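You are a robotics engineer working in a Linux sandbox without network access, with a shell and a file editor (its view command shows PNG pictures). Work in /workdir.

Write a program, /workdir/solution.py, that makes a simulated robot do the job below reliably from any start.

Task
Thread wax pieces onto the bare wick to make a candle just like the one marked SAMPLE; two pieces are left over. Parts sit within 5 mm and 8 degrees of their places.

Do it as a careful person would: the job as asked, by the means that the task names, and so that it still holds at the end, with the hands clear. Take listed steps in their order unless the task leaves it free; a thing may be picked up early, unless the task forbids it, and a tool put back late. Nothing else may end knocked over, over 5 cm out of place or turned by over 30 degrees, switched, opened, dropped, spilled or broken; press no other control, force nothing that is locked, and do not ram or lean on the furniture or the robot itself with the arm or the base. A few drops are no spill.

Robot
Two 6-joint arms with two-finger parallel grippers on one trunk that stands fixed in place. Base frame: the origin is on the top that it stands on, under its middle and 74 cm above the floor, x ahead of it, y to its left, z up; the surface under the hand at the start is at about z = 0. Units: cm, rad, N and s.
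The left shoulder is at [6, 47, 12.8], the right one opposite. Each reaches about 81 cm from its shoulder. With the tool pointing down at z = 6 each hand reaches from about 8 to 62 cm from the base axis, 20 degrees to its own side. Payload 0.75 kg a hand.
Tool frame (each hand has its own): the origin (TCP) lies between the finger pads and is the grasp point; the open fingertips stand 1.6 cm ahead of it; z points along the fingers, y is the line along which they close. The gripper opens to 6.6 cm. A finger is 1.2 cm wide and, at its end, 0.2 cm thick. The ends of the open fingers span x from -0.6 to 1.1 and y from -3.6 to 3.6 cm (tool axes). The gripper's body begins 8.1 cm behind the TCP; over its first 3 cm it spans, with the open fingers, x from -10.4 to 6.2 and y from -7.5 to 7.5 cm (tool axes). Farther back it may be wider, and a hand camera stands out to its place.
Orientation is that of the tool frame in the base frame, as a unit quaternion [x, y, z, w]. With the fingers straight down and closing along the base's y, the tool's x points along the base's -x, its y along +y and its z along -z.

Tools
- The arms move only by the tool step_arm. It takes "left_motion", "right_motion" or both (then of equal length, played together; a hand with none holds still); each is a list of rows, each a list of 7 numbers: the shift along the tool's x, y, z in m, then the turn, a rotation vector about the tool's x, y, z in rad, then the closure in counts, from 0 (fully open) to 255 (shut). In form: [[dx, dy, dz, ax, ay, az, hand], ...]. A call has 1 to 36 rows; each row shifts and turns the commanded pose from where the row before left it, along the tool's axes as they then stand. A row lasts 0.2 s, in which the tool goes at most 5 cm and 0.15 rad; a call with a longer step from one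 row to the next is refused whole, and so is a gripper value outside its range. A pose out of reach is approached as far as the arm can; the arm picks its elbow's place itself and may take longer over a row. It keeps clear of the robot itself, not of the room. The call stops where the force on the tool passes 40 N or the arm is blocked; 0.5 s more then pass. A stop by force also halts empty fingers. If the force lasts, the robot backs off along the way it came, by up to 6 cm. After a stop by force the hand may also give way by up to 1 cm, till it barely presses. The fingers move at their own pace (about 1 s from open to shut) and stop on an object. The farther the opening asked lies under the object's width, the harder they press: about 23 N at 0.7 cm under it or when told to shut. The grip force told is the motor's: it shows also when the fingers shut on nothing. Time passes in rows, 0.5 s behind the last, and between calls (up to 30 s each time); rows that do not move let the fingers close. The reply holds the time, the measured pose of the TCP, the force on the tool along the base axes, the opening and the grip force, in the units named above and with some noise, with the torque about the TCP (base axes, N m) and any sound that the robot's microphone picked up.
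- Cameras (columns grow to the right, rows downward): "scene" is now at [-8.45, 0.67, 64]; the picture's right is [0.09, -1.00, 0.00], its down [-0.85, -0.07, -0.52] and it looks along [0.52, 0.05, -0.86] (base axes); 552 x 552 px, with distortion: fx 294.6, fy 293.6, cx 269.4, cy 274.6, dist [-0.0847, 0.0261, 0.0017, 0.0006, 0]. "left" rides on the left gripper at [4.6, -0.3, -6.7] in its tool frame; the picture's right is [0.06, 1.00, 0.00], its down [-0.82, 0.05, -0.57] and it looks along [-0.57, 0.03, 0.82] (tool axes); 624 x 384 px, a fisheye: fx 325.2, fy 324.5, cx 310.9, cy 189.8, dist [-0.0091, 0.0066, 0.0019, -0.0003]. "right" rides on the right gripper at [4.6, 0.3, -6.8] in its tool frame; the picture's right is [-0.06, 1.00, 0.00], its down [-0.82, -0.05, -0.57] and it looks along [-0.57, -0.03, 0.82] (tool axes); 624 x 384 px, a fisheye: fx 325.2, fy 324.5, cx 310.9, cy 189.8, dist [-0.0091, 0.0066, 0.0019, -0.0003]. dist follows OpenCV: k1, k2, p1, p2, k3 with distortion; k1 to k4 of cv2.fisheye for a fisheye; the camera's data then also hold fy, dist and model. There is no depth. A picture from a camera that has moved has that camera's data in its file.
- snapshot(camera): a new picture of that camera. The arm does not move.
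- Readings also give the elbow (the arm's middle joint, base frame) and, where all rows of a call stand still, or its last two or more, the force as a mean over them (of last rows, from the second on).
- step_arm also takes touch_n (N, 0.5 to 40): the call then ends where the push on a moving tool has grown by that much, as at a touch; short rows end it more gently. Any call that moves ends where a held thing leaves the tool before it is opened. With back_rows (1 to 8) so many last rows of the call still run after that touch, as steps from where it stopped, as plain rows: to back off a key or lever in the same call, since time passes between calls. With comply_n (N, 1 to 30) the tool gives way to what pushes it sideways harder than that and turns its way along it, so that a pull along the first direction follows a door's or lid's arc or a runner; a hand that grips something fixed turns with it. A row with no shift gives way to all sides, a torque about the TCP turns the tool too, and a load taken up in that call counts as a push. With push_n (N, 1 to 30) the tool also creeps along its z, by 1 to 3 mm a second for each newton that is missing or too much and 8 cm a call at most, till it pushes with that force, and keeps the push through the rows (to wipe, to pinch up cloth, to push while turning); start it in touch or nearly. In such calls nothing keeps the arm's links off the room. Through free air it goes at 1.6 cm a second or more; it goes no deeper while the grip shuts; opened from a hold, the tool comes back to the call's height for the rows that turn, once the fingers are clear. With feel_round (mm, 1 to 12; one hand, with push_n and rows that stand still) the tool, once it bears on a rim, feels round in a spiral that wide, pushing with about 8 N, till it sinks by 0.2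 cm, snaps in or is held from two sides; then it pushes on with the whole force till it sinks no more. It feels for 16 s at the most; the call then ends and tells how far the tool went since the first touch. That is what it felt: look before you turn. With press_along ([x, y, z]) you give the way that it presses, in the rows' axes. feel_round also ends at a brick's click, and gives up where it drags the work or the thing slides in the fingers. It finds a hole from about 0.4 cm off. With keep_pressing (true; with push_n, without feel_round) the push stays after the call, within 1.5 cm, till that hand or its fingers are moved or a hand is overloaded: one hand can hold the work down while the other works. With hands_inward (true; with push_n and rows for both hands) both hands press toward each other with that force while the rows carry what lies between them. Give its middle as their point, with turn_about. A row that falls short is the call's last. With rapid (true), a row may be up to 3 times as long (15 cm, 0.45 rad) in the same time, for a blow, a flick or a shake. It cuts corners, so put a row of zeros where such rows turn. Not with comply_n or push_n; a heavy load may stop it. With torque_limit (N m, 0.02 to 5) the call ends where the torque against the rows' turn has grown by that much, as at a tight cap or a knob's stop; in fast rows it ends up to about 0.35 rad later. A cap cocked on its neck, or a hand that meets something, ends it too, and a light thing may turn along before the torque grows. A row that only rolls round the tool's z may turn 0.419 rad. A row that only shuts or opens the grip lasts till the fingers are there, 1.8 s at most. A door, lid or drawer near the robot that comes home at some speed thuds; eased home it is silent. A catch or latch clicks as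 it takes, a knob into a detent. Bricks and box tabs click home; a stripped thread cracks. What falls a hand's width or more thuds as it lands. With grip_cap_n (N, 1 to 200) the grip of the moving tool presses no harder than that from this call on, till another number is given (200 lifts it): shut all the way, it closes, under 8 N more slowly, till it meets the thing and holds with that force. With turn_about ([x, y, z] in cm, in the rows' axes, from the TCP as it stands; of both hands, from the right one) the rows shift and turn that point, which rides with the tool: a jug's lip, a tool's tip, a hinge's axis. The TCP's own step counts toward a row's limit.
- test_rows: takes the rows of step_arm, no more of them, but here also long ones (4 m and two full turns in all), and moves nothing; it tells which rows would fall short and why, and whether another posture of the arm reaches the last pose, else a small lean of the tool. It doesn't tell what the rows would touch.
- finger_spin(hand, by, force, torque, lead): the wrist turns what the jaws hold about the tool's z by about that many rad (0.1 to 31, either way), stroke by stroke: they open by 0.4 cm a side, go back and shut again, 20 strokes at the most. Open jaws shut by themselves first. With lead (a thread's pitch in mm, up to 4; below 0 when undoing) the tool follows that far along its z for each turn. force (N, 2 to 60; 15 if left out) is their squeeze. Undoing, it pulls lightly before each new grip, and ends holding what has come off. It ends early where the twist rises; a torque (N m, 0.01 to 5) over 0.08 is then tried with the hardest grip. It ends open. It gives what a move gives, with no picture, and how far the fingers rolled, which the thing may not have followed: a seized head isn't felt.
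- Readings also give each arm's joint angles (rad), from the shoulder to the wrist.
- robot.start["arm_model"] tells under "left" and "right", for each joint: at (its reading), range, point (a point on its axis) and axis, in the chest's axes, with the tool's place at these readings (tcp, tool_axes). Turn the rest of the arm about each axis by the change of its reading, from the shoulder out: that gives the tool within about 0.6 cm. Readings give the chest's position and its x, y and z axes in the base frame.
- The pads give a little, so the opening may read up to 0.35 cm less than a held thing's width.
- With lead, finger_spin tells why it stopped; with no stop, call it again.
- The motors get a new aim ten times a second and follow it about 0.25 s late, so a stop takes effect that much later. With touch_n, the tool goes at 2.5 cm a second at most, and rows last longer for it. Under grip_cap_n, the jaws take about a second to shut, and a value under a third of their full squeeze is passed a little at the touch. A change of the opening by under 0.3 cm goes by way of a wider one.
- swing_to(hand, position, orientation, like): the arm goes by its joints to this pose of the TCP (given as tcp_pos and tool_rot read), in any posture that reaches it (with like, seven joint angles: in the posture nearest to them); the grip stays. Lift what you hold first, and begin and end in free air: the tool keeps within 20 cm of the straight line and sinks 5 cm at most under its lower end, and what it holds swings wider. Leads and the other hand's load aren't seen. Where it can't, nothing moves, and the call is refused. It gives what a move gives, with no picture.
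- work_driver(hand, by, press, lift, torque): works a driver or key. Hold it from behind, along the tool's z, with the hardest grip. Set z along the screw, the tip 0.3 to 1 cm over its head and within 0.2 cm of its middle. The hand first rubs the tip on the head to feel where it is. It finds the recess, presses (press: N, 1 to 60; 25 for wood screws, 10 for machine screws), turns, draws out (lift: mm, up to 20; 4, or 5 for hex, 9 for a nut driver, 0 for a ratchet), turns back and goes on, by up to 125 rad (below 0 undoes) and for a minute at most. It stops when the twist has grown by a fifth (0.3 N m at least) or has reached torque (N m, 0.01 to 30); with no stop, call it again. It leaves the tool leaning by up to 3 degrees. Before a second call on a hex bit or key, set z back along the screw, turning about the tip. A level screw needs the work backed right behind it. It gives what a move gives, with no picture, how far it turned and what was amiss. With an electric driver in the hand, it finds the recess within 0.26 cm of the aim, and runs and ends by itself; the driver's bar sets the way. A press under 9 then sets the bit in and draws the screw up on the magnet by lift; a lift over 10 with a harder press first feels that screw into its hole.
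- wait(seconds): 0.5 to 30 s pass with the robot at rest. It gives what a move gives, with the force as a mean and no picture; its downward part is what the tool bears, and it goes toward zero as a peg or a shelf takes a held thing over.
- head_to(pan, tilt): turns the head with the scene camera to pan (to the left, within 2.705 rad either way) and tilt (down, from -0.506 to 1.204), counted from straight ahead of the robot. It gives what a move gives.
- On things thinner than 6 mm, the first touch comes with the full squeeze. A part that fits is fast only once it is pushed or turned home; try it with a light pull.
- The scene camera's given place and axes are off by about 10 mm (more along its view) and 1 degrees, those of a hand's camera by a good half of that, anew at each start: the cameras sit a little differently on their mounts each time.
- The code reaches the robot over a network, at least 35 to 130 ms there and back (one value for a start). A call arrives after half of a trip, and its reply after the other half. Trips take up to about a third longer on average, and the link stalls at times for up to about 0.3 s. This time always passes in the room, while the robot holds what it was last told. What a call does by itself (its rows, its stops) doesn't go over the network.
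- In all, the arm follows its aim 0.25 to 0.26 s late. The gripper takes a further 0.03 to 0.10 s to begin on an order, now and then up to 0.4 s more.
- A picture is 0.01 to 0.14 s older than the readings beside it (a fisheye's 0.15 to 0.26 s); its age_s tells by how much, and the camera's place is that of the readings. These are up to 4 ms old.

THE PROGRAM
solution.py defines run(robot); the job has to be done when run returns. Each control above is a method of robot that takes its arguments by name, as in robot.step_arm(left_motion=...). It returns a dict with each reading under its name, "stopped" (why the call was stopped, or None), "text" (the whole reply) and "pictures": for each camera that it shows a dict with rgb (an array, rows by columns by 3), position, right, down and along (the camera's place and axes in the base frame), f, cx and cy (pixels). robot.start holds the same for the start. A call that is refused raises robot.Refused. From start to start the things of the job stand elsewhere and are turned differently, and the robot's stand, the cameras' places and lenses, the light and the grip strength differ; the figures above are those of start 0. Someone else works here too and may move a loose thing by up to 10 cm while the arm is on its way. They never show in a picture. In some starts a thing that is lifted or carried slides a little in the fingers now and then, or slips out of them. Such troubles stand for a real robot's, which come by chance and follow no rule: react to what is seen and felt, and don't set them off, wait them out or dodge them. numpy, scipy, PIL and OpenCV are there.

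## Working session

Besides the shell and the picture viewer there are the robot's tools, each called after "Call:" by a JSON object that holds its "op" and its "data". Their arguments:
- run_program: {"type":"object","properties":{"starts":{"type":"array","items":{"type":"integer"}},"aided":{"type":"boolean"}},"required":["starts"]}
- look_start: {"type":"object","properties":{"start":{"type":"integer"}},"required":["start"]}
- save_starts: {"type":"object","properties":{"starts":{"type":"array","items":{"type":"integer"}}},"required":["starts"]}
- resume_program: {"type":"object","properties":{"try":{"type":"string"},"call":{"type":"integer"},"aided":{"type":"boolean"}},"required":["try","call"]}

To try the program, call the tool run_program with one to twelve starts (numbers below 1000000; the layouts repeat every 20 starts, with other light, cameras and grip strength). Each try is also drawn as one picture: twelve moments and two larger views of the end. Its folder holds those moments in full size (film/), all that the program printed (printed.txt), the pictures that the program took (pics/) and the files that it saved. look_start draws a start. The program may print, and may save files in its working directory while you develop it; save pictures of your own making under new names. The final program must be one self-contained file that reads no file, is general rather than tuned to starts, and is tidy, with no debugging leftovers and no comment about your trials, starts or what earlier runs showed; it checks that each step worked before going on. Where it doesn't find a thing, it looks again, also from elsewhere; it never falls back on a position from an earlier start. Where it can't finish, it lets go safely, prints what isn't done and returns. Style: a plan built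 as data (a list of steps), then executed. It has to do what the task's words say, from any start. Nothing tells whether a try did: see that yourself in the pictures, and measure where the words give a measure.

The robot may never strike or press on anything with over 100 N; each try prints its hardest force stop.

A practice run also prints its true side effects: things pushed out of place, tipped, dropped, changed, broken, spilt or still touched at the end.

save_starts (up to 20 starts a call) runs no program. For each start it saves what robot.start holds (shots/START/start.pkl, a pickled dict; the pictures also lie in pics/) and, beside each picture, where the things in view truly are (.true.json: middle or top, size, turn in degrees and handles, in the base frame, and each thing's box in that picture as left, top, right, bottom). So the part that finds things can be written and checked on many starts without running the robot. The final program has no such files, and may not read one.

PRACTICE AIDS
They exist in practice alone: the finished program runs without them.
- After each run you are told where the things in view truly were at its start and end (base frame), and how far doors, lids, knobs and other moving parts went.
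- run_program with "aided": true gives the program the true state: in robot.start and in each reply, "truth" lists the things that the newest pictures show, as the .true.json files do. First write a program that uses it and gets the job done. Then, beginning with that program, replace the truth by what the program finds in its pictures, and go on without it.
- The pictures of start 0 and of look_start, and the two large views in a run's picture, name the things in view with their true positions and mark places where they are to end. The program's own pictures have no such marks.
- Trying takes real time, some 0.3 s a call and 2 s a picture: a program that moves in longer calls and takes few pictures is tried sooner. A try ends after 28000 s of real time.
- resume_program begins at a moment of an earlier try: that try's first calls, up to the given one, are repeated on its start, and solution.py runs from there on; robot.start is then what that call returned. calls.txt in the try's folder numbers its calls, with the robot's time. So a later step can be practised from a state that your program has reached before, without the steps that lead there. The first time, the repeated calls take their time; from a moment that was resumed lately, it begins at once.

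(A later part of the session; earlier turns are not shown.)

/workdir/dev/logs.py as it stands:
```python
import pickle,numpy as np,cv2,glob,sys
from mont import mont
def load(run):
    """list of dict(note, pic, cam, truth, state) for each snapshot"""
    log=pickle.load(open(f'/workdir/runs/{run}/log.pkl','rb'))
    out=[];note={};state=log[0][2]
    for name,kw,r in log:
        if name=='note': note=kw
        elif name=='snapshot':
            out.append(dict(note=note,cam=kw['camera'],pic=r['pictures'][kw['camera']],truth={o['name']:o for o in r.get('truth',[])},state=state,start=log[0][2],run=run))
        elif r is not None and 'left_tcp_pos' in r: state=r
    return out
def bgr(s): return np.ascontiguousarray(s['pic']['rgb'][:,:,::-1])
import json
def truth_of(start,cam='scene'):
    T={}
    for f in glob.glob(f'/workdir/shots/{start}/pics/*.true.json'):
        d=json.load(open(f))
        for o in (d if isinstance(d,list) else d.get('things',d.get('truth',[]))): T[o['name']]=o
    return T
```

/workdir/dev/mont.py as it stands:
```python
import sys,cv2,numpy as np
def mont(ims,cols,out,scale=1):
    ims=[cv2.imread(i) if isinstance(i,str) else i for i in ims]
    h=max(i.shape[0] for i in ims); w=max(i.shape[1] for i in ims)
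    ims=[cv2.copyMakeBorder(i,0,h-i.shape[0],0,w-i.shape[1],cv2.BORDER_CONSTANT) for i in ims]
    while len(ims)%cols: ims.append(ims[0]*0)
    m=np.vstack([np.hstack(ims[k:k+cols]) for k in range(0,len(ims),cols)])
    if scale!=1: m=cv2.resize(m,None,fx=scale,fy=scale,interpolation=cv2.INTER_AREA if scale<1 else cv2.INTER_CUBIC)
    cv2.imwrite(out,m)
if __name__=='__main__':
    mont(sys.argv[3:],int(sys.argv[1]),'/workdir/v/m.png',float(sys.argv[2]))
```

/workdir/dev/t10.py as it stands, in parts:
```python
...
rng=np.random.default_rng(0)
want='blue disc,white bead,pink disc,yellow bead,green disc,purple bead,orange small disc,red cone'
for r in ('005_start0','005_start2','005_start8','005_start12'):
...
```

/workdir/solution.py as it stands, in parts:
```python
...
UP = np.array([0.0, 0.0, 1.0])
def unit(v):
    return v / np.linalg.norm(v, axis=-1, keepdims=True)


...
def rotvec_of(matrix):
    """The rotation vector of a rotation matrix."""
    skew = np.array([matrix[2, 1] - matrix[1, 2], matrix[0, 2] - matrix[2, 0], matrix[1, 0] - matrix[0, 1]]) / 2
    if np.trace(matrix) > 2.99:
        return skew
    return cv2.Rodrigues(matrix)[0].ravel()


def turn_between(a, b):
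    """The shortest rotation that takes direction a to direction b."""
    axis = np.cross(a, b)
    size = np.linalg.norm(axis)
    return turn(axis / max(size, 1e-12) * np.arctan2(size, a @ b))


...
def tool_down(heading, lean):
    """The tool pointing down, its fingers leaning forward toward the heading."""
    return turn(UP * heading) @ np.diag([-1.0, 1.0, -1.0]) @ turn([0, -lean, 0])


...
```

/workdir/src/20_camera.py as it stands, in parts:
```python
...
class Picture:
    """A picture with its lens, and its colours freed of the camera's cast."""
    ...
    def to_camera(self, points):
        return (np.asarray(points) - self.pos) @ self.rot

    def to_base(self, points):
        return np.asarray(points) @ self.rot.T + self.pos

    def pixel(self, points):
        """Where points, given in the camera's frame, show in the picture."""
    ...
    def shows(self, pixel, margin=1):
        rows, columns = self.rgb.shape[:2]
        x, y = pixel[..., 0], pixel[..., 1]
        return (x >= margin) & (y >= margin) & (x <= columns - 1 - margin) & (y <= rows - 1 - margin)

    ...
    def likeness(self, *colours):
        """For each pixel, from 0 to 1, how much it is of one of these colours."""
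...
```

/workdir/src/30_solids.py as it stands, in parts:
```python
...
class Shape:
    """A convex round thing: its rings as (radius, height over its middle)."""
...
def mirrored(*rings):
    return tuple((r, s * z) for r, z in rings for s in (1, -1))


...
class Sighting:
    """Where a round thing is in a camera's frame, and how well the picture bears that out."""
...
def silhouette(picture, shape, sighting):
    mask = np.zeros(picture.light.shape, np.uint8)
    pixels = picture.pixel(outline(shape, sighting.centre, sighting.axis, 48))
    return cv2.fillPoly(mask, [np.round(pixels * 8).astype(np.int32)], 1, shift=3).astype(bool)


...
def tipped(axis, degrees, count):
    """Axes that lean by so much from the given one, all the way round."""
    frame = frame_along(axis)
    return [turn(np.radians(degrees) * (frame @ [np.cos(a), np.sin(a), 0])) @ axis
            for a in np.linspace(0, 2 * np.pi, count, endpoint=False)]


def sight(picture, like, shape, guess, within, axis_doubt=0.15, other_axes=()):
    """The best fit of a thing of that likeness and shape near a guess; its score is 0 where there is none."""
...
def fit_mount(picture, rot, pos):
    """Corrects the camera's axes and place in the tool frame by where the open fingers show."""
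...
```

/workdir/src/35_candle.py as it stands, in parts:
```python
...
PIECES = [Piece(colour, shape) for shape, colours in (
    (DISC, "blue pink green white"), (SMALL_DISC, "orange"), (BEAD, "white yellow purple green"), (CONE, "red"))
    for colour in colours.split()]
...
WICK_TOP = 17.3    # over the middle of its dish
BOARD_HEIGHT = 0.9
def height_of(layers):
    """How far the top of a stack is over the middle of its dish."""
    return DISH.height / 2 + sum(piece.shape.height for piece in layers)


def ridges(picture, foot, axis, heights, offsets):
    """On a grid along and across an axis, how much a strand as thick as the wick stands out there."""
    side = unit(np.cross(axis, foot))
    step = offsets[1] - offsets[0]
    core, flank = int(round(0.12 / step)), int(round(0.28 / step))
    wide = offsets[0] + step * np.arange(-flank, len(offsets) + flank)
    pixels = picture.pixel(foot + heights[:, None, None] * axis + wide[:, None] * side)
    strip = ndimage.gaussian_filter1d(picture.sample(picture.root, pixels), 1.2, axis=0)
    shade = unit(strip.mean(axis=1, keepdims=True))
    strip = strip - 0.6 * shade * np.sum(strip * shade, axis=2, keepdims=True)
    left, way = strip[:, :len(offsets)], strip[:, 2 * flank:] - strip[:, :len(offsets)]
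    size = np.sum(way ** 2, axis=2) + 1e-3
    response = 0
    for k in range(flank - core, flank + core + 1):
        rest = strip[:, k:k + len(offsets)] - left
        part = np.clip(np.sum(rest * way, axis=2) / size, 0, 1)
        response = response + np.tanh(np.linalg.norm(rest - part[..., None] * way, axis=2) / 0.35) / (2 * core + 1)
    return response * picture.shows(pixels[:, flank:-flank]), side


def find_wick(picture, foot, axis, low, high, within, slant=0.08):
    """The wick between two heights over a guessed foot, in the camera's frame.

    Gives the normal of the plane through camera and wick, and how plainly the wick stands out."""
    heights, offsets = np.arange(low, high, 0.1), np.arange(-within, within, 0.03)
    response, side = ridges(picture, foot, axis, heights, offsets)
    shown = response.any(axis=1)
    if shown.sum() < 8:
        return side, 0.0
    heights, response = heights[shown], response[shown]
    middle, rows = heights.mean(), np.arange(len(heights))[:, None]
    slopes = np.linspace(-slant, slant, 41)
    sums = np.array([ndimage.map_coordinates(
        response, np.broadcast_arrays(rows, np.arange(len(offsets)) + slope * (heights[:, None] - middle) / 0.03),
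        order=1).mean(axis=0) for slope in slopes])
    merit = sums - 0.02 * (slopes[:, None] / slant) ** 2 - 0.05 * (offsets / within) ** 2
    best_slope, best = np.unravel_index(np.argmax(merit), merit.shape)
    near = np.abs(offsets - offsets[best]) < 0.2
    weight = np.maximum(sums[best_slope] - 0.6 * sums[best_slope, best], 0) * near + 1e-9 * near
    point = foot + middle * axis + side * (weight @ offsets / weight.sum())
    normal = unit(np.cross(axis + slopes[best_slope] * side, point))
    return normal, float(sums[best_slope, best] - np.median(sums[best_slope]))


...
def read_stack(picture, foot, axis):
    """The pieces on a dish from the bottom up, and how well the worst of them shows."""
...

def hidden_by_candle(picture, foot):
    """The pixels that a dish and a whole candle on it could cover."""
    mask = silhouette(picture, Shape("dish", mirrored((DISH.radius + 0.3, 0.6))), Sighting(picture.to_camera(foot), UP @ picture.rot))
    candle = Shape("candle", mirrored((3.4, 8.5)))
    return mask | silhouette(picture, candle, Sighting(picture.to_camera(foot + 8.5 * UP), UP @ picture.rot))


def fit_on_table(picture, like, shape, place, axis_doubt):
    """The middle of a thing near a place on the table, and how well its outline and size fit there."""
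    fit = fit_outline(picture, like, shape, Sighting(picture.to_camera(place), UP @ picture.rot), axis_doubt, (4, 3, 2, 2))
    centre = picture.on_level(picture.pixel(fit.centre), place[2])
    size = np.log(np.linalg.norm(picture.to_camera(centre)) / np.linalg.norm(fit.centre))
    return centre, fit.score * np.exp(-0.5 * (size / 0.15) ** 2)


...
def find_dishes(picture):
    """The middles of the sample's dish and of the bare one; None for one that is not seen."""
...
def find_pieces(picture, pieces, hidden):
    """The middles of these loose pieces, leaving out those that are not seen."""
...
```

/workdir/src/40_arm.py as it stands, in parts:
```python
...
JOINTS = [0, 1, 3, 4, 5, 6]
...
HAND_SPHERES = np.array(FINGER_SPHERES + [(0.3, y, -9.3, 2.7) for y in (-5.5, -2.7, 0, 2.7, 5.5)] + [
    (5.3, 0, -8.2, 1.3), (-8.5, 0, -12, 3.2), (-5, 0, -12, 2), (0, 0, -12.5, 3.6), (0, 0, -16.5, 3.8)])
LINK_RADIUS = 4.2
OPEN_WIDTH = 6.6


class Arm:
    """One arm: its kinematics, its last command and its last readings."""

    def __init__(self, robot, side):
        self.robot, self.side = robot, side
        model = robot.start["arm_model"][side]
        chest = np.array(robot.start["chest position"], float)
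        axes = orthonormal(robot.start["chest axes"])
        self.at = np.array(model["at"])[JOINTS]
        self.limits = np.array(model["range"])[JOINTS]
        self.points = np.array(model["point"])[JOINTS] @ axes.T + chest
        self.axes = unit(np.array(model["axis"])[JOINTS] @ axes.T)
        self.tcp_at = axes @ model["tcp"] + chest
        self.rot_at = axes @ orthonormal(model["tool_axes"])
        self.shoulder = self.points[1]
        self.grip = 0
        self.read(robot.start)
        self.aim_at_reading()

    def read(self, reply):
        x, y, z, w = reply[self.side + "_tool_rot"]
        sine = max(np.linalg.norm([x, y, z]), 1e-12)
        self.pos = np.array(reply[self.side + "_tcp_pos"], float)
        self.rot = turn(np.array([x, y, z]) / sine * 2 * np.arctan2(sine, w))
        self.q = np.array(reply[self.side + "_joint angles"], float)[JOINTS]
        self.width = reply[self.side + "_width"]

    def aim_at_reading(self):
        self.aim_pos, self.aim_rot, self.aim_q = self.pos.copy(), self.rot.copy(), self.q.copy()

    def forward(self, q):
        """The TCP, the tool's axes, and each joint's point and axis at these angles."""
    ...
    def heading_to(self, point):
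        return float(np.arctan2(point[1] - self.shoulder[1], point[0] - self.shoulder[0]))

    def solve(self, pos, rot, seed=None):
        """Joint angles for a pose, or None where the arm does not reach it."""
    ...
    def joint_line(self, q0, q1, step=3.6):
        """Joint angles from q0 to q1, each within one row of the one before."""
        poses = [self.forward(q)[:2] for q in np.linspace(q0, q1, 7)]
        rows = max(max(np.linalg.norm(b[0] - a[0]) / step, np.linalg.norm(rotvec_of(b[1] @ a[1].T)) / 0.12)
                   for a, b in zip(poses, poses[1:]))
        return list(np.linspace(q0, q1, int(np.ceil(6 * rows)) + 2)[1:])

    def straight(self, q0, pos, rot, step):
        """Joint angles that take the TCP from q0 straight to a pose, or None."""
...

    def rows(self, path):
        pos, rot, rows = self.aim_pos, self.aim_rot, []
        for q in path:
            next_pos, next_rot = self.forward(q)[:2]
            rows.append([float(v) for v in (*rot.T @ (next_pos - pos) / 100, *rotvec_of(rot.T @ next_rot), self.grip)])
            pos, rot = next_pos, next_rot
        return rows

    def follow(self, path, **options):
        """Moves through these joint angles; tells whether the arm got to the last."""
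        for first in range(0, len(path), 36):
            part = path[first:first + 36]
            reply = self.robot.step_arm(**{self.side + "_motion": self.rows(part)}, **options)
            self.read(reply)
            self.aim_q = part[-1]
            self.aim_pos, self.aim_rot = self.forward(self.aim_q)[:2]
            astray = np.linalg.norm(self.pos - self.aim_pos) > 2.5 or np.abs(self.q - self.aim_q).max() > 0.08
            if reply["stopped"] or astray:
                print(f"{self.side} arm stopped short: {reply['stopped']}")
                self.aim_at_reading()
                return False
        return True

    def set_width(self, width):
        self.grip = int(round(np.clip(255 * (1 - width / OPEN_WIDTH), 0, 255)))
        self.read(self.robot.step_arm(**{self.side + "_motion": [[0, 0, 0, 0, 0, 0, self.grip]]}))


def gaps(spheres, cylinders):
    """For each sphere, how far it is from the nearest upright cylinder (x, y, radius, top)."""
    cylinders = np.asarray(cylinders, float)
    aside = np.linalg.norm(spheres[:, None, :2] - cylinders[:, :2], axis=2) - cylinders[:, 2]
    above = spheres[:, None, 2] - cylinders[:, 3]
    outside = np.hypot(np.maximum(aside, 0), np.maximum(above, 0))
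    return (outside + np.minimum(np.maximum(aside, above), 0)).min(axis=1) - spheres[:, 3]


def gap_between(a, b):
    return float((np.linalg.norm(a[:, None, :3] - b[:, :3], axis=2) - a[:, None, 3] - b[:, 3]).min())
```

```bash
cd /workdir && python3 - <<'E'
p='src/35_candle.py';s=open(p).read()
s=s.replace('def ridges(picture, foot, axis, heights, offsets):','def ridges(picture, foot, axis, heights, offsets, hidden):')
s=s.replace('''    return response * picture.shows(pixels[:, flank:-flank]), side
''','''    shown = picture.shows(pixels) & (picture.sample(hidden, pixels) == 0)
    return response * shown[:, :len(offsets)] * shown[:, 2 * flank:], side
''')
s=s.replace('def find_wick(picture, foot, axis, low, high, within, slant=0.08):','def find_wick(picture, foot, axis, low, high, within, hidden, slant=0.08):')
s=s.replace('ridges(picture, foot, axis, heights, offsets)\n    shown = response.any(axis=1)','ridges(picture, foot, axis, heights, offsets, hidden.astype(np.float32))\n    shown = (response > 0).mean(axis=1) > 0.7')
open(p,'w').write(s)

p='src/40_arm.py';s=open(p).read()
i=s.index('    def rows(self, path):');j=s.index('def gaps(')
s=s[:i]+'''    def rows(self, path):
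        pos, rot, rows = self.aim_pos, self.aim_rot, []
        for q in path:
            next_pos, next_rot = self.forward(q)[:2]
            rows.append([float(v) for v in (*rot.T @ (next_pos - pos) / 100, *rotvec_of(rot.T @ next_rot), self.grip)])
            pos, rot = next_pos, next_rot
        return rows

    def follow(self, path, **options):
        """Moves through these joint angles and comes to rest at the last."""
        path = list(path) + [path[-1]]
        for first in range(0, len(path), 36):
            part = path[first:first + 36]
            reply = self.robot.step_arm(**{self.side + "_motion": self.rows(part)}, **options)
            self.read(reply)
            self.aim_q = part[-1]
            self.aim_pos, self.aim_rot = self.forward(self.aim_q)[:2]
            if reply["stopped"] or np.linalg.norm(self.pos - self.aim_pos) > 3 or np.abs(self.q - self.aim_q).max() > 0.12:
                self.aim_at_reading()
                raise Trouble(f"the {self.side} arm stopped short ({reply['stopped'] or 'held back'})")

    def slide(self, shift, step=2.0, **options):
        """Shifts the commanded pose in a straight line."""
        path = self.straight(self.aim_q, self.aim_pos + shift, self.aim_rot, step)
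        if path is None:
            raise Trouble(f"the {self.side} arm does not reach that far")
        self.follow(path, **options)

    def come_down_to(self, pos, rot, within, tries=4):
        """Brings the readings to a pose, each joint arriving the way it will go on downward.

        Friction then holds every joint back by the same amount as before, so the lag can be allowed for."""
        goal = self.solve(pos, rot, self.aim_q)
        above = self.solve(pos + RUN_UP * UP, rot, goal)
        if goal is None or above is None:
            raise Trouble(f"the {self.side} arm does not reach that far")
        back = above - goal
        back = np.where(back > -0.001, 1, -1) * np.maximum(np.abs(back), RUN_UP_ANGLES)
        for attempt in range(tries):
            aim = goal + self.lag
            self.follow(self.joint_line(self.aim_q, aim + back, 2.5) + [aim + part * back for part in (1, 0.6, 0.3, 0.1, 0)])
            miss = self.forward(self.q)[0] - pos
            self.lag += (0.7 if np.linalg.norm(miss) < 0.25 else 1) * (goal - self.q)
            note("  come down", attempt, miss, "lag", self.lag * 1000)  # DEV
            if np.linalg.norm(miss) < within:
                break

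    def set_width(self, width):
        self.grip = int(round(np.clip(255 * (1 - width / OPEN_WIDTH), 0, 255)))
        self.read(self.robot.step_arm(**{self.side + "_motion": [[0, 0, 0, 0, 0, 0, self.grip]]}))


class Hand(Arm):
    """An arm with the camera that rides on it."""

    def __init__(self, robot, side):
        super().__init__(robot, side)
        picture = Picture(robot.start["pictures"][side])
        self.cast = picture.cast
        self.given_mount = self.rot_at.T @ picture.rot, self.rot_at.T @ (picture.pos - self.tcp_at)
        self.mount = fit_mount(picture, *self.given_mount)

    def look(self):
        """A new picture, placed by the mount as the fingers show it; notes the tool's pose at that time."""
        picture = Picture(self.robot.snapshot(camera=self.side)["pictures"][self.side], self.cast)
        if self.grip == 0 and self.width > OPEN_WIDTH - 0.1 and self.mount[2] < 0.9:
            self.mount = max(self.mount, fit_mount(picture, *self.given_mount), key=lambda mount: mount[2])
        self.rot = picture.rot @ self.given_mount[0].T
        self.pos = picture.pos - self.rot @ self.given_mount[1]
        picture.rot, picture.pos = self.rot @ self.mount[0], self.pos + self.rot @ self.mount[1]
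        return picture

    def to_tool(self, sighting):
        """The middle and the axis, in the tool frame, of a thing that this camera saw."""
        return self.mount[0] @ sighting.centre + self.mount[1], self.mount[0] @ sighting.axis

    def from_tool(self, centre, axis):
        return Sighting((centre - self.mount[1]) @ self.mount[0], axis @ self.mount[0])


'''+s[j:]
s=s.replace('''OPEN_WIDTH = 6.6

''','''OPEN_WIDTH = 6.6
# A run-up this long, and of at least these angles, takes every joint through its friction.
RUN_UP = 1.5
RUN_UP_ANGLES = np.array([0.02, 0.032, 0.028, 0.012, 0.016, 0.024])


class Trouble(Exception):
    """A step did not work; the message says what was seen."""

''').replace('''        self.grip = 0
''','''        self.grip = 0
        self.lag = np.zeros(len(JOINTS))
''')
open(p,'w').write(s)
E
cat > src/50_job.py <<'E'


# ------------------------------------------------------------------ the job

LEAN = np.radians(25)    # the fingers lean forward, so that the wick passes in front of the gripper's body
TRAVEL_HEIGHT = 26.0
HOVER = 2.8              # from the grasp up to where the open fingers clear the piece
DEEPEST = 12.3           # how far the wick's tip may stand over a held piece's middle
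# How far over a piece's underside the fingertips' lowest corner is set.
TIP_RISE = {"disc": 0.2, "small disc": 0.2, "bead": 0.45, "cone": 0.12}
TIP_CORNERS = np.array([(x, y, 1.6) for x in (-0.1, 0.9) for y in (-3.6, 3.6)])
POLE = [(0, 0, 5.5, 12), (0, 0, 3, 70)]


def forward_of(heading):
    return np.array([np.cos(heading), np.sin(heading), 0.0])


def grasp_pose(piece, centre, axis, heading):
    """The pose in which the fingertips stand on both sides of a piece, just over its underside."""
    rot = turn_between(UP, axis) @ tool_down(heading, LEAN)
    corner = centre + axis * (TIP_RISE[piece.shape.name] - piece.shape.height / 2)
    return corner - rot @ [0.9, 0, 1.6] - 0.2 * turn_between(UP, axis) @ forward_of(heading), rot


def look_pose(pos, rot, heading, back, up):
    return pos - back * forward_of(heading) + up * UP, rot


def board_round(picture, centre):
    """For every tenth degree round a piece, how much of a board shows where a fingertip would come down."""
    ways = np.array([forward_of(angle) for angle in np.radians(np.arange(0, 360, 10))])
    points = centre + np.array([3.2, 3.7, 4.2])[:, None, None] * ways
    return picture.sample(picture.likeness("board"), picture.pixel(picture.to_camera(points))).max(axis=0)


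@dataclass
class Spot:
    """What is known of a loose piece."""
    centre: np.ndarray
    axis: np.ndarray
    board: np.ndarray


@dataclass
class Offset:
    """How a held piece stands to the wick, in the base frame."""
    aside: np.ndarray    # from the wick to the mouth of the hole
    gap: float           # from the wick's tip up to the piece's underside
    tilt: np.ndarray     # from the wick's direction to the piece's axis


class Workshop:
    """The robot at its table: what it knows, and the steps it can take."""

    def __init__(self, robot):
        self.robot = robot
        self.hands = [Hand(robot, side) for side in ("left", "right")]
        self.scene_cast = Picture(robot.start["pictures"]["scene"]).cast
        self.scene_error = np.zeros(3)
        self.dish = self.sample = None
        self.spots = {}
        self.wanted, self.layers = [], []
        self.holder = self.grasp = self.held = None
        self.failed_grasps = []

    def other(self, hand):
        return self.hands[hand is self.hands[0]]

    # ---- keeping clear

    def tall_things(self):
        things = list(POLE)
        if self.dish is not None:
            top = height_of(self.layers) + DISH.height / 2
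            things += [(*self.dish[:2], 0.3, WICK_TOP + DISH.height / 2), (*self.dish[:2], DISC.radius, top)]
        if self.sample is not None:
            things.append((*self.sample[:2], DISC.radius, WICK_TOP + DISH.height / 2))
        return things

    def low_things(self, but):
        things = [(*spot.centre[:2], piece.shape.radius, piece.shape.height + BOARD_HEIGHT)
                  for piece, spot in self.spots.items() if piece != but]
        things += [(*hand.shoulder[:2], 10.5, 3) for hand in self.hands]
        return things + [(*self.dish[:2], DISH.radius, DISH.height), (*self.sample[:2], DISH.radius + 1.5, 3)]

    def clearance(self, hand, path):
        """The least gap on a path to the tall things, the arms' bases and the other arm."""
        other = self.other(hand)
        others, things = other.spheres(other.aim_q), self.tall_things()
        bases = [(*arm.shoulder[:2], 8, 16) for arm in self.hands]
        return min(min(gaps(spheres, things).min(), gaps(spheres[:len(HAND_SPHERES)], bases).min(), gap_between(spheres, others))
                   for spheres in (hand.spheres(q) for q in path))

    def rest_pose(self, hand):
        pos = np.array([32, np.sign(hand.shoulder[1]) * 42, 28.0])
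        return pos, tool_down(hand.heading_to(pos), LEAN)

    def route(self, hand, pos, rot, height, detour=()):
        """Straight up to a height, across by the joints, and straight down to a pose; or None."""
        start, goal = hand.aim_pos, hand.solve(pos, rot)
        above = None if goal is None else hand.solve(np.r_[pos[:2], max(pos[2], height)], rot, goal)
        path = hand.straight(hand.aim_q, np.r_[start[:2], max(start[2], height)], hand.aim_rot, 3.0)
        down = None if above is None else hand.straight(above, pos, rot, 3.0)
        if path is None or down is None:
            return None
        for q in (*detour, above):
            path += hand.joint_line(path[-1], q)
        return path + down

    def travel(self, hand, pos, rot):
        """Takes a hand to a pose by the first way that keeps well clear, or else by the clearest."""
        rest = [hand.solve(*self.rest_pose(hand))]
        ways = []
        for height, detour in ((TRAVEL_HEIGHT, ()), (21, ()), (32, ()), (TRAVEL_HEIGHT, rest), (21, rest)):
            path = self.route(hand, pos, rot, height, detour)
            if path is not None:
                ways.append((self.clearance(hand, path), path))
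                if ways[-1][0] > min(3.5, self.clearance(hand, [path[0], path[-1]]) - 0.3):
                    break
        gap, path = max(ways, key=lambda way: way[0], default=(-1, None))
        note("  travel", hand.side, pos, "gap", gap, len(ways))  # DEV
        if path is None or gap < min(0.3, self.clearance(hand, [hand.aim_q]) - 0.3):
            raise Trouble(f"the {hand.side} arm has no clear way")
        hand.follow(path)

    def rest(self):
        for hand in sorted(self.hands, key=lambda hand: hand is self.holder):
            pos, rot = self.rest_pose(hand)
            if np.linalg.norm(hand.aim_pos - pos) > 1:
                self.travel(hand, pos, rot)

    # ---- looking

    def survey(self):
        """With the arms out of the way, finds the dishes and the loose pieces in the scene camera."""
        self.rest()
        picture = Picture(self.robot.snapshot(camera="scene")["pictures"]["scene"], self.scene_cast)
        picture.pos -= self.scene_error
        if not self.layers:
            sample, dish = find_dishes(picture)
            if sample is None or dish is None:
                raise Trouble("the sample and the bare wick's dish are not both in view")
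            self.sample, self.dish = sample, dish
        hidden = hidden_by_candle(picture, self.sample, WICK_TOP) | hidden_by_candle(picture, self.dish, height_of(self.layers))
        found = find_pieces(picture, [piece for piece in PIECES if piece not in self.layers], hidden)
        self.spots = {piece: Spot(centre, UP, board_round(picture, centre)) for piece, centre in found.items()}
        note("survey", self.dish, self.sample, [f"{p} {s.centre[:2]}" for p, s in self.spots.items()])  # DEV

    def post_of(self, hand, heading):
        """The pose from which a hand's camera sees the dish and the whole wick."""
        return np.r_[self.dish[:2], 23.5] - 16 * forward_of(heading), tool_down(heading, LEAN)

    def sight_dish(self, picture, within):
        like = picture.likeness("white", *(piece.colour for piece in self.layers))
        dish = sight(picture, like, DISH, Sighting(picture.to_camera(self.dish), UP @ picture.rot), within, 0.05)
        note("  dish", dish.support, dish.fill, picture.to_base(dish.centre), picture.rot @ dish.axis)  # DEV
        if dish.score < 0.35:
            raise Trouble("the wick's dish is not where it was")
        return dish

    def find_wick_dish(self):
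        """Looks at the dish from near, which also tells how far off the scene camera is."""
        hand = self.hands[int(self.dish[1] < 0)]
        self.travel(hand, *self.post_of(hand, hand.heading_to(self.dish)))
        picture = hand.look()
        error = (self.dish - picture.to_base(self.sight_dish(picture, 7).centre)) * [1, 1, 0]
        self.scene_error += error
        self.dish, self.sample = self.dish - error, self.sample - error
        for spot in self.spots.values():
            spot.centre = spot.centre - error

    def read_candle(self, foot):
        """Reads a candle's pieces from several sides, until two views agree."""
        views = []
        for hand in self.hands:
            for swing in np.radians([0, 20, -20, 40, -40]):
                heading = hand.heading_to(foot) + swing
                pose = np.r_[foot[:2], 15.5] - 15.5 * forward_of(heading), tool_down(heading, np.radians(35))
                q = hand.solve(*pose)
                if q is not None:
                    cost = abs(swing) + np.linalg.norm(foot - hand.shoulder) / 20 - min(self.clearance(hand, [q]), 4)
                    views.append((cost, hand, pose))
        readings = []
        for _, hand, pose in sorted(views, key=lambda view: view[0])[:5]:
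            if self.clearance(hand, [hand.solve(*pose)]) < 2:
                continue
            self.travel(hand, *pose)
            picture = hand.look()
            layers, plain = read_stack(picture, picture.to_camera(foot), UP @ picture.rot)
            note("  read", hand.side, [str(piece) for piece in layers], plain)  # DEV
            if plain > 0.35:
                if layers in readings:
                    return layers
                readings.append(layers)
        raise Trouble("no two views of the candle agree")

    def read_sample(self):
        self.rest()
        self.wanted = self.read_candle(self.sample)

    # ---- picking

    def grasp_cost(self, hand, piece, heading):
        """How awkward it is to take a piece with that hand and heading; infinite where it cannot be done."""
        spot = self.spots[piece]
        pos, rot = grasp_pose(piece, spot.centre, spot.axis, heading)
        path = [hand.solve(pos, rot)]
        for back, up in ((0, HOVER + RUN_UP), (2, 4), (4.5, 6), (7, 8), (7, 19), (0, 19)):
            if path[-1] is not None:
                path.append(hand.solve(*look_pose(pos, rot, heading, back, up), path[-1]))
        if path[-1] is None:
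            return np.inf
        tall = self.clearance(hand, path)
        low = min(gaps(hand.spheres(q)[:len(HAND_SPHERES)], self.low_things(piece)).min() for q in path[:3])
        if tall < 0.3:
            return np.inf
        swing = abs((heading - hand.heading_to(spot.centre) + np.pi) % (2 * np.pi) - np.pi)
        sides = (np.round(np.degrees(heading) / 10).astype(int) + np.array([[8, 9, 10], [26, 27, 28]])) % 36
        tried = sum(other is hand and tried == piece and np.cos(heading - old) > 0.9 for other, tried, old in self.failed_grasps)
        return (swing + np.linalg.norm(spot.centre - hand.shoulder) / 25 + max(4 - tall, 0) ** 2 / 3 + 3 * max(1 - low, 0) ** 2
                + 1.5 * spot.board[sides].max(axis=1).sum() + 60 * rot[2, 1] ** 2 + 2 * tried + 10 * max(0.5 - path[0][4], 0))

    def choose_grasp(self, piece, hands, keep=None):
        """The hand and heading that take a piece most easily; keep is a heading to stay with if it is nearly as good."""
        choices = [(self.grasp_cost(hand, piece, heading), hand, heading) for hand in hands
                   for heading in hand.heading_to(self.spots[piece].centre) + np.radians(np.arange(-135, 136, 15))]
        if keep is not None:
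            choices.append((self.grasp_cost(hands[0], piece, keep) - 0.7, hands[0], keep))
        cost, hand, heading = min(choices, key=lambda choice: choice[0])
        note("  grasp choice", hand.side, "cost", cost, "swing", np.degrees(heading - hand.heading_to(self.spots[piece].centre)))  # DEV
        if cost == np.inf:
            raise Trouble(f"no hand gets at the {piece}")
        return hand, heading

    def sight_piece(self, hand, piece, within):
        """Looks at a loose piece from near and notes where it is."""
        picture, spot = hand.look(), self.spots[piece]
        like = picture.likeness(piece.colour)
        guess = Sighting(picture.to_camera(spot.centre), spot.axis @ picture.rot)
        seen = sight(picture, like, piece.shape, guess, within, 0.3, tipped(UP @ picture.rot, 25, 5))
        centre = picture.to_base(seen.centre)
        note("  piece", seen.support, seen.fill, seen.hole, centre, picture.rot @ seen.axis)  # DEV
        if seen.score < 0.35 or not -0.8 < centre[2] < 4.5:
            raise Trouble(f"the {piece} is not where it was")
        spot.centre, spot.axis = centre, picture.rot @ seen.axis
        return picture

    def reach_for(self, piece):
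        """Brings the open fingers to both sides of a piece."""
        if piece not in self.spots:
            raise Trouble(f"the {piece} is not in view")
        spot = self.spots[piece]
        hand, heading = self.choose_grasp(piece, self.hands)
        for _ in range(2):
            self.travel(hand, *look_pose(*grasp_pose(piece, spot.centre, spot.axis, heading), heading, 7, 8))
            self.sight_piece(hand, piece, 5)
            first, heading = heading, self.choose_grasp(piece, [hand], heading)[1]
            if heading == first:
                break
        self.holder, self.grasp = hand, (hand, piece, heading)
        near = hand.solve(*look_pose(*grasp_pose(piece, spot.centre, spot.axis, heading), heading, 2, 4), hand.aim_q)
        hand.follow(hand.joint_line(hand.aim_q, near, 2.0))
        self.sight_piece(hand, piece, 2.5)
        hand.lag[:] = 0
        for _ in range(3):
            pos, rot = grasp_pose(piece, spot.centre, spot.axis, heading)
            hand.come_down_to(pos + HOVER * UP, rot, 0.2)
            hand.slide((pos - hand.pos)[2] * UP, 0.7)
            self.sight_piece(hand, piece, 1.5)
            miss = hand.pos - grasp_pose(piece, spot.centre, spot.axis, heading)[0]
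            note("  miss", miss @ forward_of(heading), miss @ hand.rot[:, 1], miss[2])  # DEV
            if abs(miss @ forward_of(heading)) < 0.3 and abs(miss @ hand.rot[:, 1]) < 0.45 and -0.3 < miss[2] < 0.25:
                return
            hand.slide(HOVER * UP)
        raise Trouble(f"the fingers do not get round the {piece}")

    def sight_held(self, piece):
        """Looks at the piece in the fingers and notes how it sits there."""
        hand = self.holder
        if abs(hand.width - 2 * piece.shape.radius + 0.15) > 0.6:
            raise Trouble(f"the {piece} is not in the fingers")
        picture = hand.look()
        guess = hand.from_tool(*self.held)
        seen = sight(picture, picture.likeness(piece.colour), piece.shape, guess, 1.5, 0.3, tipped(guess.axis, 25, 4))
        note("  held", seen.support, seen.fill, seen.hole, *hand.to_tool(seen), hand.width)  # DEV
        if seen.score < 0.25:
            raise Trouble(f"the {piece} does not show between the fingers")
        self.held = hand.to_tool(seen)
        return picture, seen

    def take(self, piece):
        hand, spot = self.holder, self.spots[piece]
        self.held = (spot.centre - hand.pos) @ hand.rot * [1, 0, 1], spot.axis @ hand.rot
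        hand.set_width(0)
        hand.slide(4 * UP, 1.0)
        self.sight_held(piece)
        del self.spots[piece]

    # ---- threading

    def choose_post(self, observer):
        """Where the free hand watches from: across the holder's own line of sight, and clear of everything."""
        posts = []
        for swing in np.radians(np.arange(-60, 61, 10)):
            heading = observer.heading_to(self.dish) + swing
            q = observer.solve(*self.post_of(observer, heading))
            if q is not None:
                across = abs(np.sin(heading - self.holder.heading_to(self.dish)))
                posts.append((abs(swing) - 4 * min(across, 0.85) - min(self.clearance(observer, [q]), 4), heading))
        return self.post_of(observer, min(posts)[1])

    def measure(self, piece):
        """The held piece's offset from the wick, each camera telling the part across its own view."""
        holder, shape = self.holder, piece.shape
        own, held = self.sight_held(piece)
        side = self.other(holder).look()
        dish = self.sight_dish(side, 4)
        guess = Sighting(side.to_camera(own.to_base(held.centre)), own.rot @ held.axis @ side.rot)
        seen = sight(side, side.likeness(piece.colour), replace(shape, holed=False), guess, 3.5, 0.1)
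        if seen.score < 0.2:
            raise Trouble(f"the watching camera does not find the {piece}")
        low = height_of(self.layers) + 0.3
        side_normal, side_plain = find_wick(side, dish.centre, dish.axis, low, WICK_TOP - 0.2, 1.0, silhouette(side, shape, seen))
        mouth = seen.centre - seen.axis * shape.height / 2
        rough = side.rot @ (mouth - dish.centre - WICK_TOP * dish.axis)
        own_mouth, own_up = held.centre - held.axis * shape.height / 2, UP @ own.rot
        own_normal, own_plain = find_wick(own, own_mouth - rough @ own.rot - WICK_TOP * own_up, own_up,
                                          low, WICK_TOP - 0.2, 1.5, silhouette(own, shape, held))
        normals = np.array([side.rot @ side_normal, own.rot @ own_normal, UP])
        aside = np.linalg.solve(normals, [side_normal @ mouth, own_normal @ own_mouth, 0])
        tilt = np.linalg.solve(normals, [side_normal @ seen.axis, own_normal @ held.axis, 0])
        sight_line = side.rot @ mouth
        gap = rough[2] + (aside - rough)[:2] @ sight_line[:2] / (sight_line[:2] @ sight_line[:2]) * sight_line[2]
        note("  measure", seen.support, seen.fill, "wick", side_plain, own_plain, "rough", rough, "aside", aside[:2], "gap", gap, "tilt", np.degrees(tilt[:2]))  # DEV
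        if min(side_plain, own_plain) < 0.25:
            raise Trouble("the wick does not show under the piece")
        self.dish = np.r_[side.to_base(dish.centre)[:2], DISH.height / 2]
        return Offset(aside, float(gap), tilt)

    def carry(self, piece):
        """Holds the piece level over the wick, with the other hand watching."""
        hand = self.holder
        rot = tool_down(hand.heading_to(self.dish), LEAN)
        rot = turn_between(rot @ self.held[1], UP) @ rot
        self.travel(hand, self.dish + (WICK_TOP + 4 + piece.shape.height / 2) * UP - rot @ self.held[0], rot)
        self.travel(self.other(hand), *self.choose_post(self.other(hand)))

    def align(self, piece):
        """Brings the hole just over the wick's tip."""
        hand = self.holder
        hand.lag[:] = 0
        for attempt in range(10):
            offset = self.measure(piece)
            miss = np.linalg.norm(offset.aside)
            if attempt and miss < 0.14 + 0.01 * attempt and offset.gap < 1.1 and np.linalg.norm(offset.tilt) < 0.08:
                return offset
            axis = hand.rot @ self.held[1]
            level = turn_between(axis, unit(axis - offset.tilt)) if np.linalg.norm(offset.tilt) > 0.04 else np.eye(3)
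            mouth = hand.rot @ self.held[0] - axis * piece.shape.height / 2
            pos = hand.pos + mouth - level @ mouth - offset.aside + (0.6 - offset.gap) * UP
            if not attempt:
                hand.come_down_to(pos + 1.2 * UP, level @ hand.rot, 0, 1)
            hand.come_down_to(pos, level @ hand.rot, 0.12, 3)
        raise Trouble(f"the {piece} does not come to rest over the wick")

    def thread(self, piece):
        """Sets the piece on the wick and lowers it to the stack."""
        hand = self.holder
        offset = self.align(piece)
        hand.slide(-(offset.gap + 1.0) * UP, 0.4)
        offset = self.measure(piece)
        depth = min(WICK_TOP - height_of(self.layers) - 0.3, DEEPEST + piece.shape.height / 2)
        hand.slide(-max(depth + offset.gap, 0) * UP, 1.0)
        self.sight_held(piece)

    def let_go(self, piece):
        hand = self.holder
        hand.set_width(OPEN_WIDTH)
        hand.slide((TRAVEL_HEIGHT - hand.aim_pos[2]) * UP, 2.5)
        picture = self.other(hand).look()
        dish = self.sight_dish(picture, 4)
        guess = Sighting(dish.centre + (height_of(self.layers) + piece.shape.height / 2) * dish.axis, dish.axis)
        seen = sight(picture, picture.likeness(piece.colour), replace(piece.shape, holed=False), guess, 2, 0.05)
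        note("  top", seen.support, seen.fill, picture.rot @ (seen.centre - guess.centre))  # DEV
        self.layers.append(piece)
E
python3 - <<'E'
p='/workdir/src/35_candle.py';s=open(p).read()
i=s.index('def hidden_by_candle(');j=s.index('def fit_on_table(')
s=s[:i]+'''def hidden_by_candle(picture, foot, height):
    """The pixels that a dish and a stack so high on it cover."""
    up = UP @ picture.rot
    dish = silhouette(picture, Shape("dish", mirrored((DISH.radius + 0.3, 0.6))), Sighting(picture.to_camera(foot), up))
    stack = Shape("stack", mirrored((3.6, height / 2)))
    return dish | silhouette(picture, stack, Sighting(picture.to_camera(foot + height / 2 * UP), up))


'''+s[j:]
open(p,'w').write(s)
E
cat > dev/rec.py <<'E'


import pickle as _pickle, time as _time
np.set_printoptions(suppress=True, linewidth=250, precision=2)
_LOG = []
_TXT = []


def note(*parts):
    text = " ".join("%.2f" % p if isinstance(p, (float, np.floating)) else str(p) for p in parts)
    _TXT.append("%4d %s" % (sum(e[0] != 'note' for e in _LOG) - 1, text))
    _LOG.append(('note', {'text': text}, None))


class Recorder:
    def __init__(self, robot):
        self._r = robot; self.start = robot.start; self.Refused = robot.Refused; _LOG.clear(); _TXT.clear(); _LOG.append(('start', {}, robot.start))
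    def __getattr__(self, name):
        f = getattr(self._r, name)
        def call(**kw):
            r = f(**kw)
            _LOG.append((name, kw, r))
            return r
        return call


_run = run


def run(robot):
    try:
        _run(Recorder(robot))
    except Exception:
        import traceback
        note(traceback.format_exc()); print(traceback.format_exc()[-600:])
    finally:
        _pickle.dump(_LOG, open('log.pkl', 'wb'))
        open('notes.txt', 'w').write("\n".join(_TXT) + "\n")
E
cat > dev/e3.py <<'E'


def run(robot):
    w = Workshop(robot)
    w.survey(); w.find_wick_dish(); w.read_sample()
    for piece in w.wanted[:3]:
        for attempt in range(2):
            try:
                note("==", piece)
                w.survey(); w.reach_for(piece); break
            except Trouble as t:
                note("TROUBLE", t)
        w.take(piece); w.carry(piece); w.thread(piece); w.let_go(piece)
    w.rest()
E
cat > dev/build.sh <<'E'
#!/bin/bash
# build.sh [extra run file]: development build with the recorder
cd /workdir
cat src/*.py $1 dev/rec.py > solution.py && python3 -c "import ast;ast.parse(open('solution.py').read())"
E
chmod +x dev/build.sh; dev/build.sh dev/e3.py; echo "def note(*a): print(*['%.2f'%p if isinstance(p,(float,np.floating)) else p for p in a])" >> dev/lib.py
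cd dev && cat > t13.py <<'E'
from logs import *; from lib import *
import time
L=load('005_start12')
class R:
    start=L[0]['start']
    def snapshot(self,camera): return {'pictures':{'scene':L[0]['pic']}}
w=Workshop(R());w.rest=lambda:None
for h in w.hands:
    print(h.limits.T);h.aim_q=h.solve(*w.rest_pose(h));h.aim_pos,h.aim_rot=h.forward(h.aim_q)[:2]
w.survey()
for p in w.spots:
    t=time.time();print(p,end='');w.choose_grasp(p,w.hands)
print(time.time()-t)
p=PIECES[0];pos,rot=grasp_pose(p,np.zeros(3),UP,0);print(-pos@rot)
E
python3 t13.py
```

```text
[[-3.05 -1.82  0.03 -3.05 -1.83 -3.05]
 [ 3.05  1.22  3.11  3.05  2.2   3.05]]
[[-3.05 -1.82  0.03 -3.05 -1.83 -3.05]
 [ 3.05  1.22  3.11  3.05  2.2   3.05]]
survey [24.82  0.93  1.05] [43.38 -7.32  1.05] ['blue disc [ 42.7  -27.93]', 'green disc [28.43 22.76]', 'green bead [ 15.7  -27.42]', 'orange small disc [ -0.74 -11.08]', 'pink disc [-3.78 24.91]', 'purple bead [ 24.01 -14.94]', 'red cone [39.46  6.97]', 'white disc [28.92 15.08]', 'white bead [11.3  11.65]', 'yellow bead [ 31.26 -22.23]']
blue disc  grasp choice right cost 2.24 swing -30.00
green disc  grasp choice left cost 3.69 swing -45.00
green bead  grasp choice right cost 3.80 swing -75.00
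orange small disc  grasp choice right cost 2.81 swing -45.00
pink disc  grasp choice left cost 2.12 swing -60.00
purple bead  grasp choice right cost 5.06 swing -30.00
red cone  grasp choice left cost 2.13 swing 0.00
white disc  grasp choice left cost 3.66 swing -30.00
white bead  grasp choice left cost 2.29 swing -45.00
yellow bead  grasp choice right cost 3.60 swing -30.00
0.36499905586242676
[0.49 0.   1.19]
```

Call:
{"op": "run_program", "data": {"starts": [0,1], "aided": true}}

```text
start 0: the program ran to its end; ended at 216 s after 121 calls; force stops 0; side effects: none; picture: runs/006_start0/film.png
truly, at the start (base frame, cm): wick dish middle [29.4, 5.2, 8.9], turned -70.0 degrees; blue wax disc middle [10.4, 2.3, 0.8], turned 93.0 degrees; white wax bead middle [29.8, 32.2, 2.0], turned -168.0 degrees; pink wax disc middle [43.9, 35.1, 0.8], turned -52.0 degrees; yellow wax bead middle [35.3, -34.9, 1.1], turned 77.0 degrees; green wax disc middle [11.4, 28.7, 0.8], turned 158.0 degrees; purple wax bead middle [26.2, -34.1, 1.1], turned -161.0 degrees; orange wax disc middle [31.3, -9.1, 1.7], turned 10.0 degrees; red wax cone middle [23.6, 42.1, 1.1], turned 152.0 degrees; white wax disc middle [30.5, 19.0, 1.7], turned -96.0 degrees; wax board middle [24.8, 26.1, 0.5], turned -96.0 degrees; colour board middle [26.5, -16.0, 0.5], turned -90.0 degrees; sample candle middle [48.0, -8.0, 8.9], turned -72.0 degrees; green wax bead middle [20.1, -22.4, 2.0], turned -90.0 degrees
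truly, at the end (base frame, cm): wick dish middle [29.4, 5.1, 8.9], turned -70.0 degrees; blue wax disc middle [29.4, 5.0, 2.6], turned 163.0 degrees; white wax bead middle [29.4, 5.0, 4.4], turned 116.0 degrees; pink wax disc middle [29.4, 5.0, 6.3], turned -121.0 degrees; yellow wax bead middle [35.3, -34.9, 1.1], turned 77.0 degrees; green wax disc middle [11.4, 28.7, 0.8], turned 158.0 degrees; purple wax bead middle [26.2, -34.1, 1.1], turned -161.0 degrees; orange wax disc middle [31.3, -9.1, 1.7], turned 10.0 degrees; red wax cone middle [23.6, 42.1, 1.1], turned 152.0 degrees; wax board middle [24.8, 26.1, 0.5], turned -96.0 degrees; green wax bead middle [20.1, -22.4, 2.0], turned -90.0 degrees; white wax disc middle [30.5, 19.0, 1.7], turned -96.0 degrees; colour board middle [26.5, -16.0, 0.5], turned -90.0 degrees; sample candle middle [48.0, -8.0, 8.9], turned -72.0 degrees

start 1: the program ran to its end; ended at 86 s after 48 calls; force stops 0; side effects: none; picture: runs/006_start1/film.png
truly, at the start (base frame, cm): wick dish middle [27.5, -7.7, 8.9], turned -2.0 degrees; blue wax disc middle [27.5, -23.7, 1.7], turned 66.0 degrees; white wax bead middle [8.0, -4.3, 1.1], turned 2.0 degrees; pink wax disc middle [39.5, 10.1, 0.8], turned 177.0 degrees; yellow wax bead middle [3.0, -18.0, 1.1], turned 78.0 degrees; green wax disc middle [23.7, 36.6, 0.8], turned 163.0 degrees; purple wax bead middle [15.1, -20.3, 2.0], turned 154.0 degrees; orange wax disc middle [40.3, -36.0, 0.8], turned 55.0 degrees; red wax cone middle [18.2, 21.5, 2.0], turned -165.0 degrees; white wax disc middle [28.5, 9.6, 1.7], turned -87.0 degrees; sample candle middle [43.0, -13.4, 8.9], turned -118.0 degrees; wax board middle [21.8, 15.7, 0.5], turned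 -87.0 degrees; colour board middle [21.5, -26.0, 0.5], turned -90.0 degrees; green wax bead middle [15.1, -32.4, 2.0], turned -90.0 degrees
truly, at the end (base frame, cm): wick dish middle [27.5, -7.7, 8.9], turned -2.0 degrees; blue wax disc middle [27.5, -7.7, 2.6], turned 35.0 degrees; white wax bead middle [8.0, -4.3, 1.1], turned 2.0 degrees; pink wax disc middle [39.5, 10.1, 0.8], turned 177.0 degrees; yellow wax bead middle [3.0, -18.0, 1.1], turned 78.0 degrees; green wax disc middle [23.7, 36.6, 0.8], turned 163.0 degrees; purple wax bead middle [15.0, -20.3, 2.0], turned 154.0 degrees; orange wax disc middle [40.3, -36.0, 0.8], turned 55.0 degrees; red wax cone middle [18.2, 21.5, 2.0], turned -165.0 degrees; green wax bead middle [15.0, -32.4, 2.0], turned -90.0 degrees; colour board middle [21.4, -26.0, 0.5], turned -90.0 degrees; wax board middle [21.8, 15.7, 0.5], turned -87.0 degrees; sample candle middle [43.0, -13.4, 8.9], turned -118.0 degrees; white wax disc middle [28.5, 9.6, 1.7], turned -87.0 degrees
Traceback (most recent call last):
  File "solution.py", line 1275, in run
    _run(Recorder(robot))
    ~~~~^^^^^^^^^^^^^^^^^
  File "solution.py", line 1242, in run
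    w.take(piece); w.carry(piece); w.thread(piece); w.let_go(piece)
    ~~~~~~^^^^^^^
  File "solution.py", line 1140, in take
    self.sight_held(piece)
    ~~~~~~~~~~~~~~~^^^^^^^
  File "solution.py", line 1125, in sight_held
    raise Trouble(f"the {piece} is not in the fingers")
<run_path>.Trouble: the white bead is not in the fingers
```

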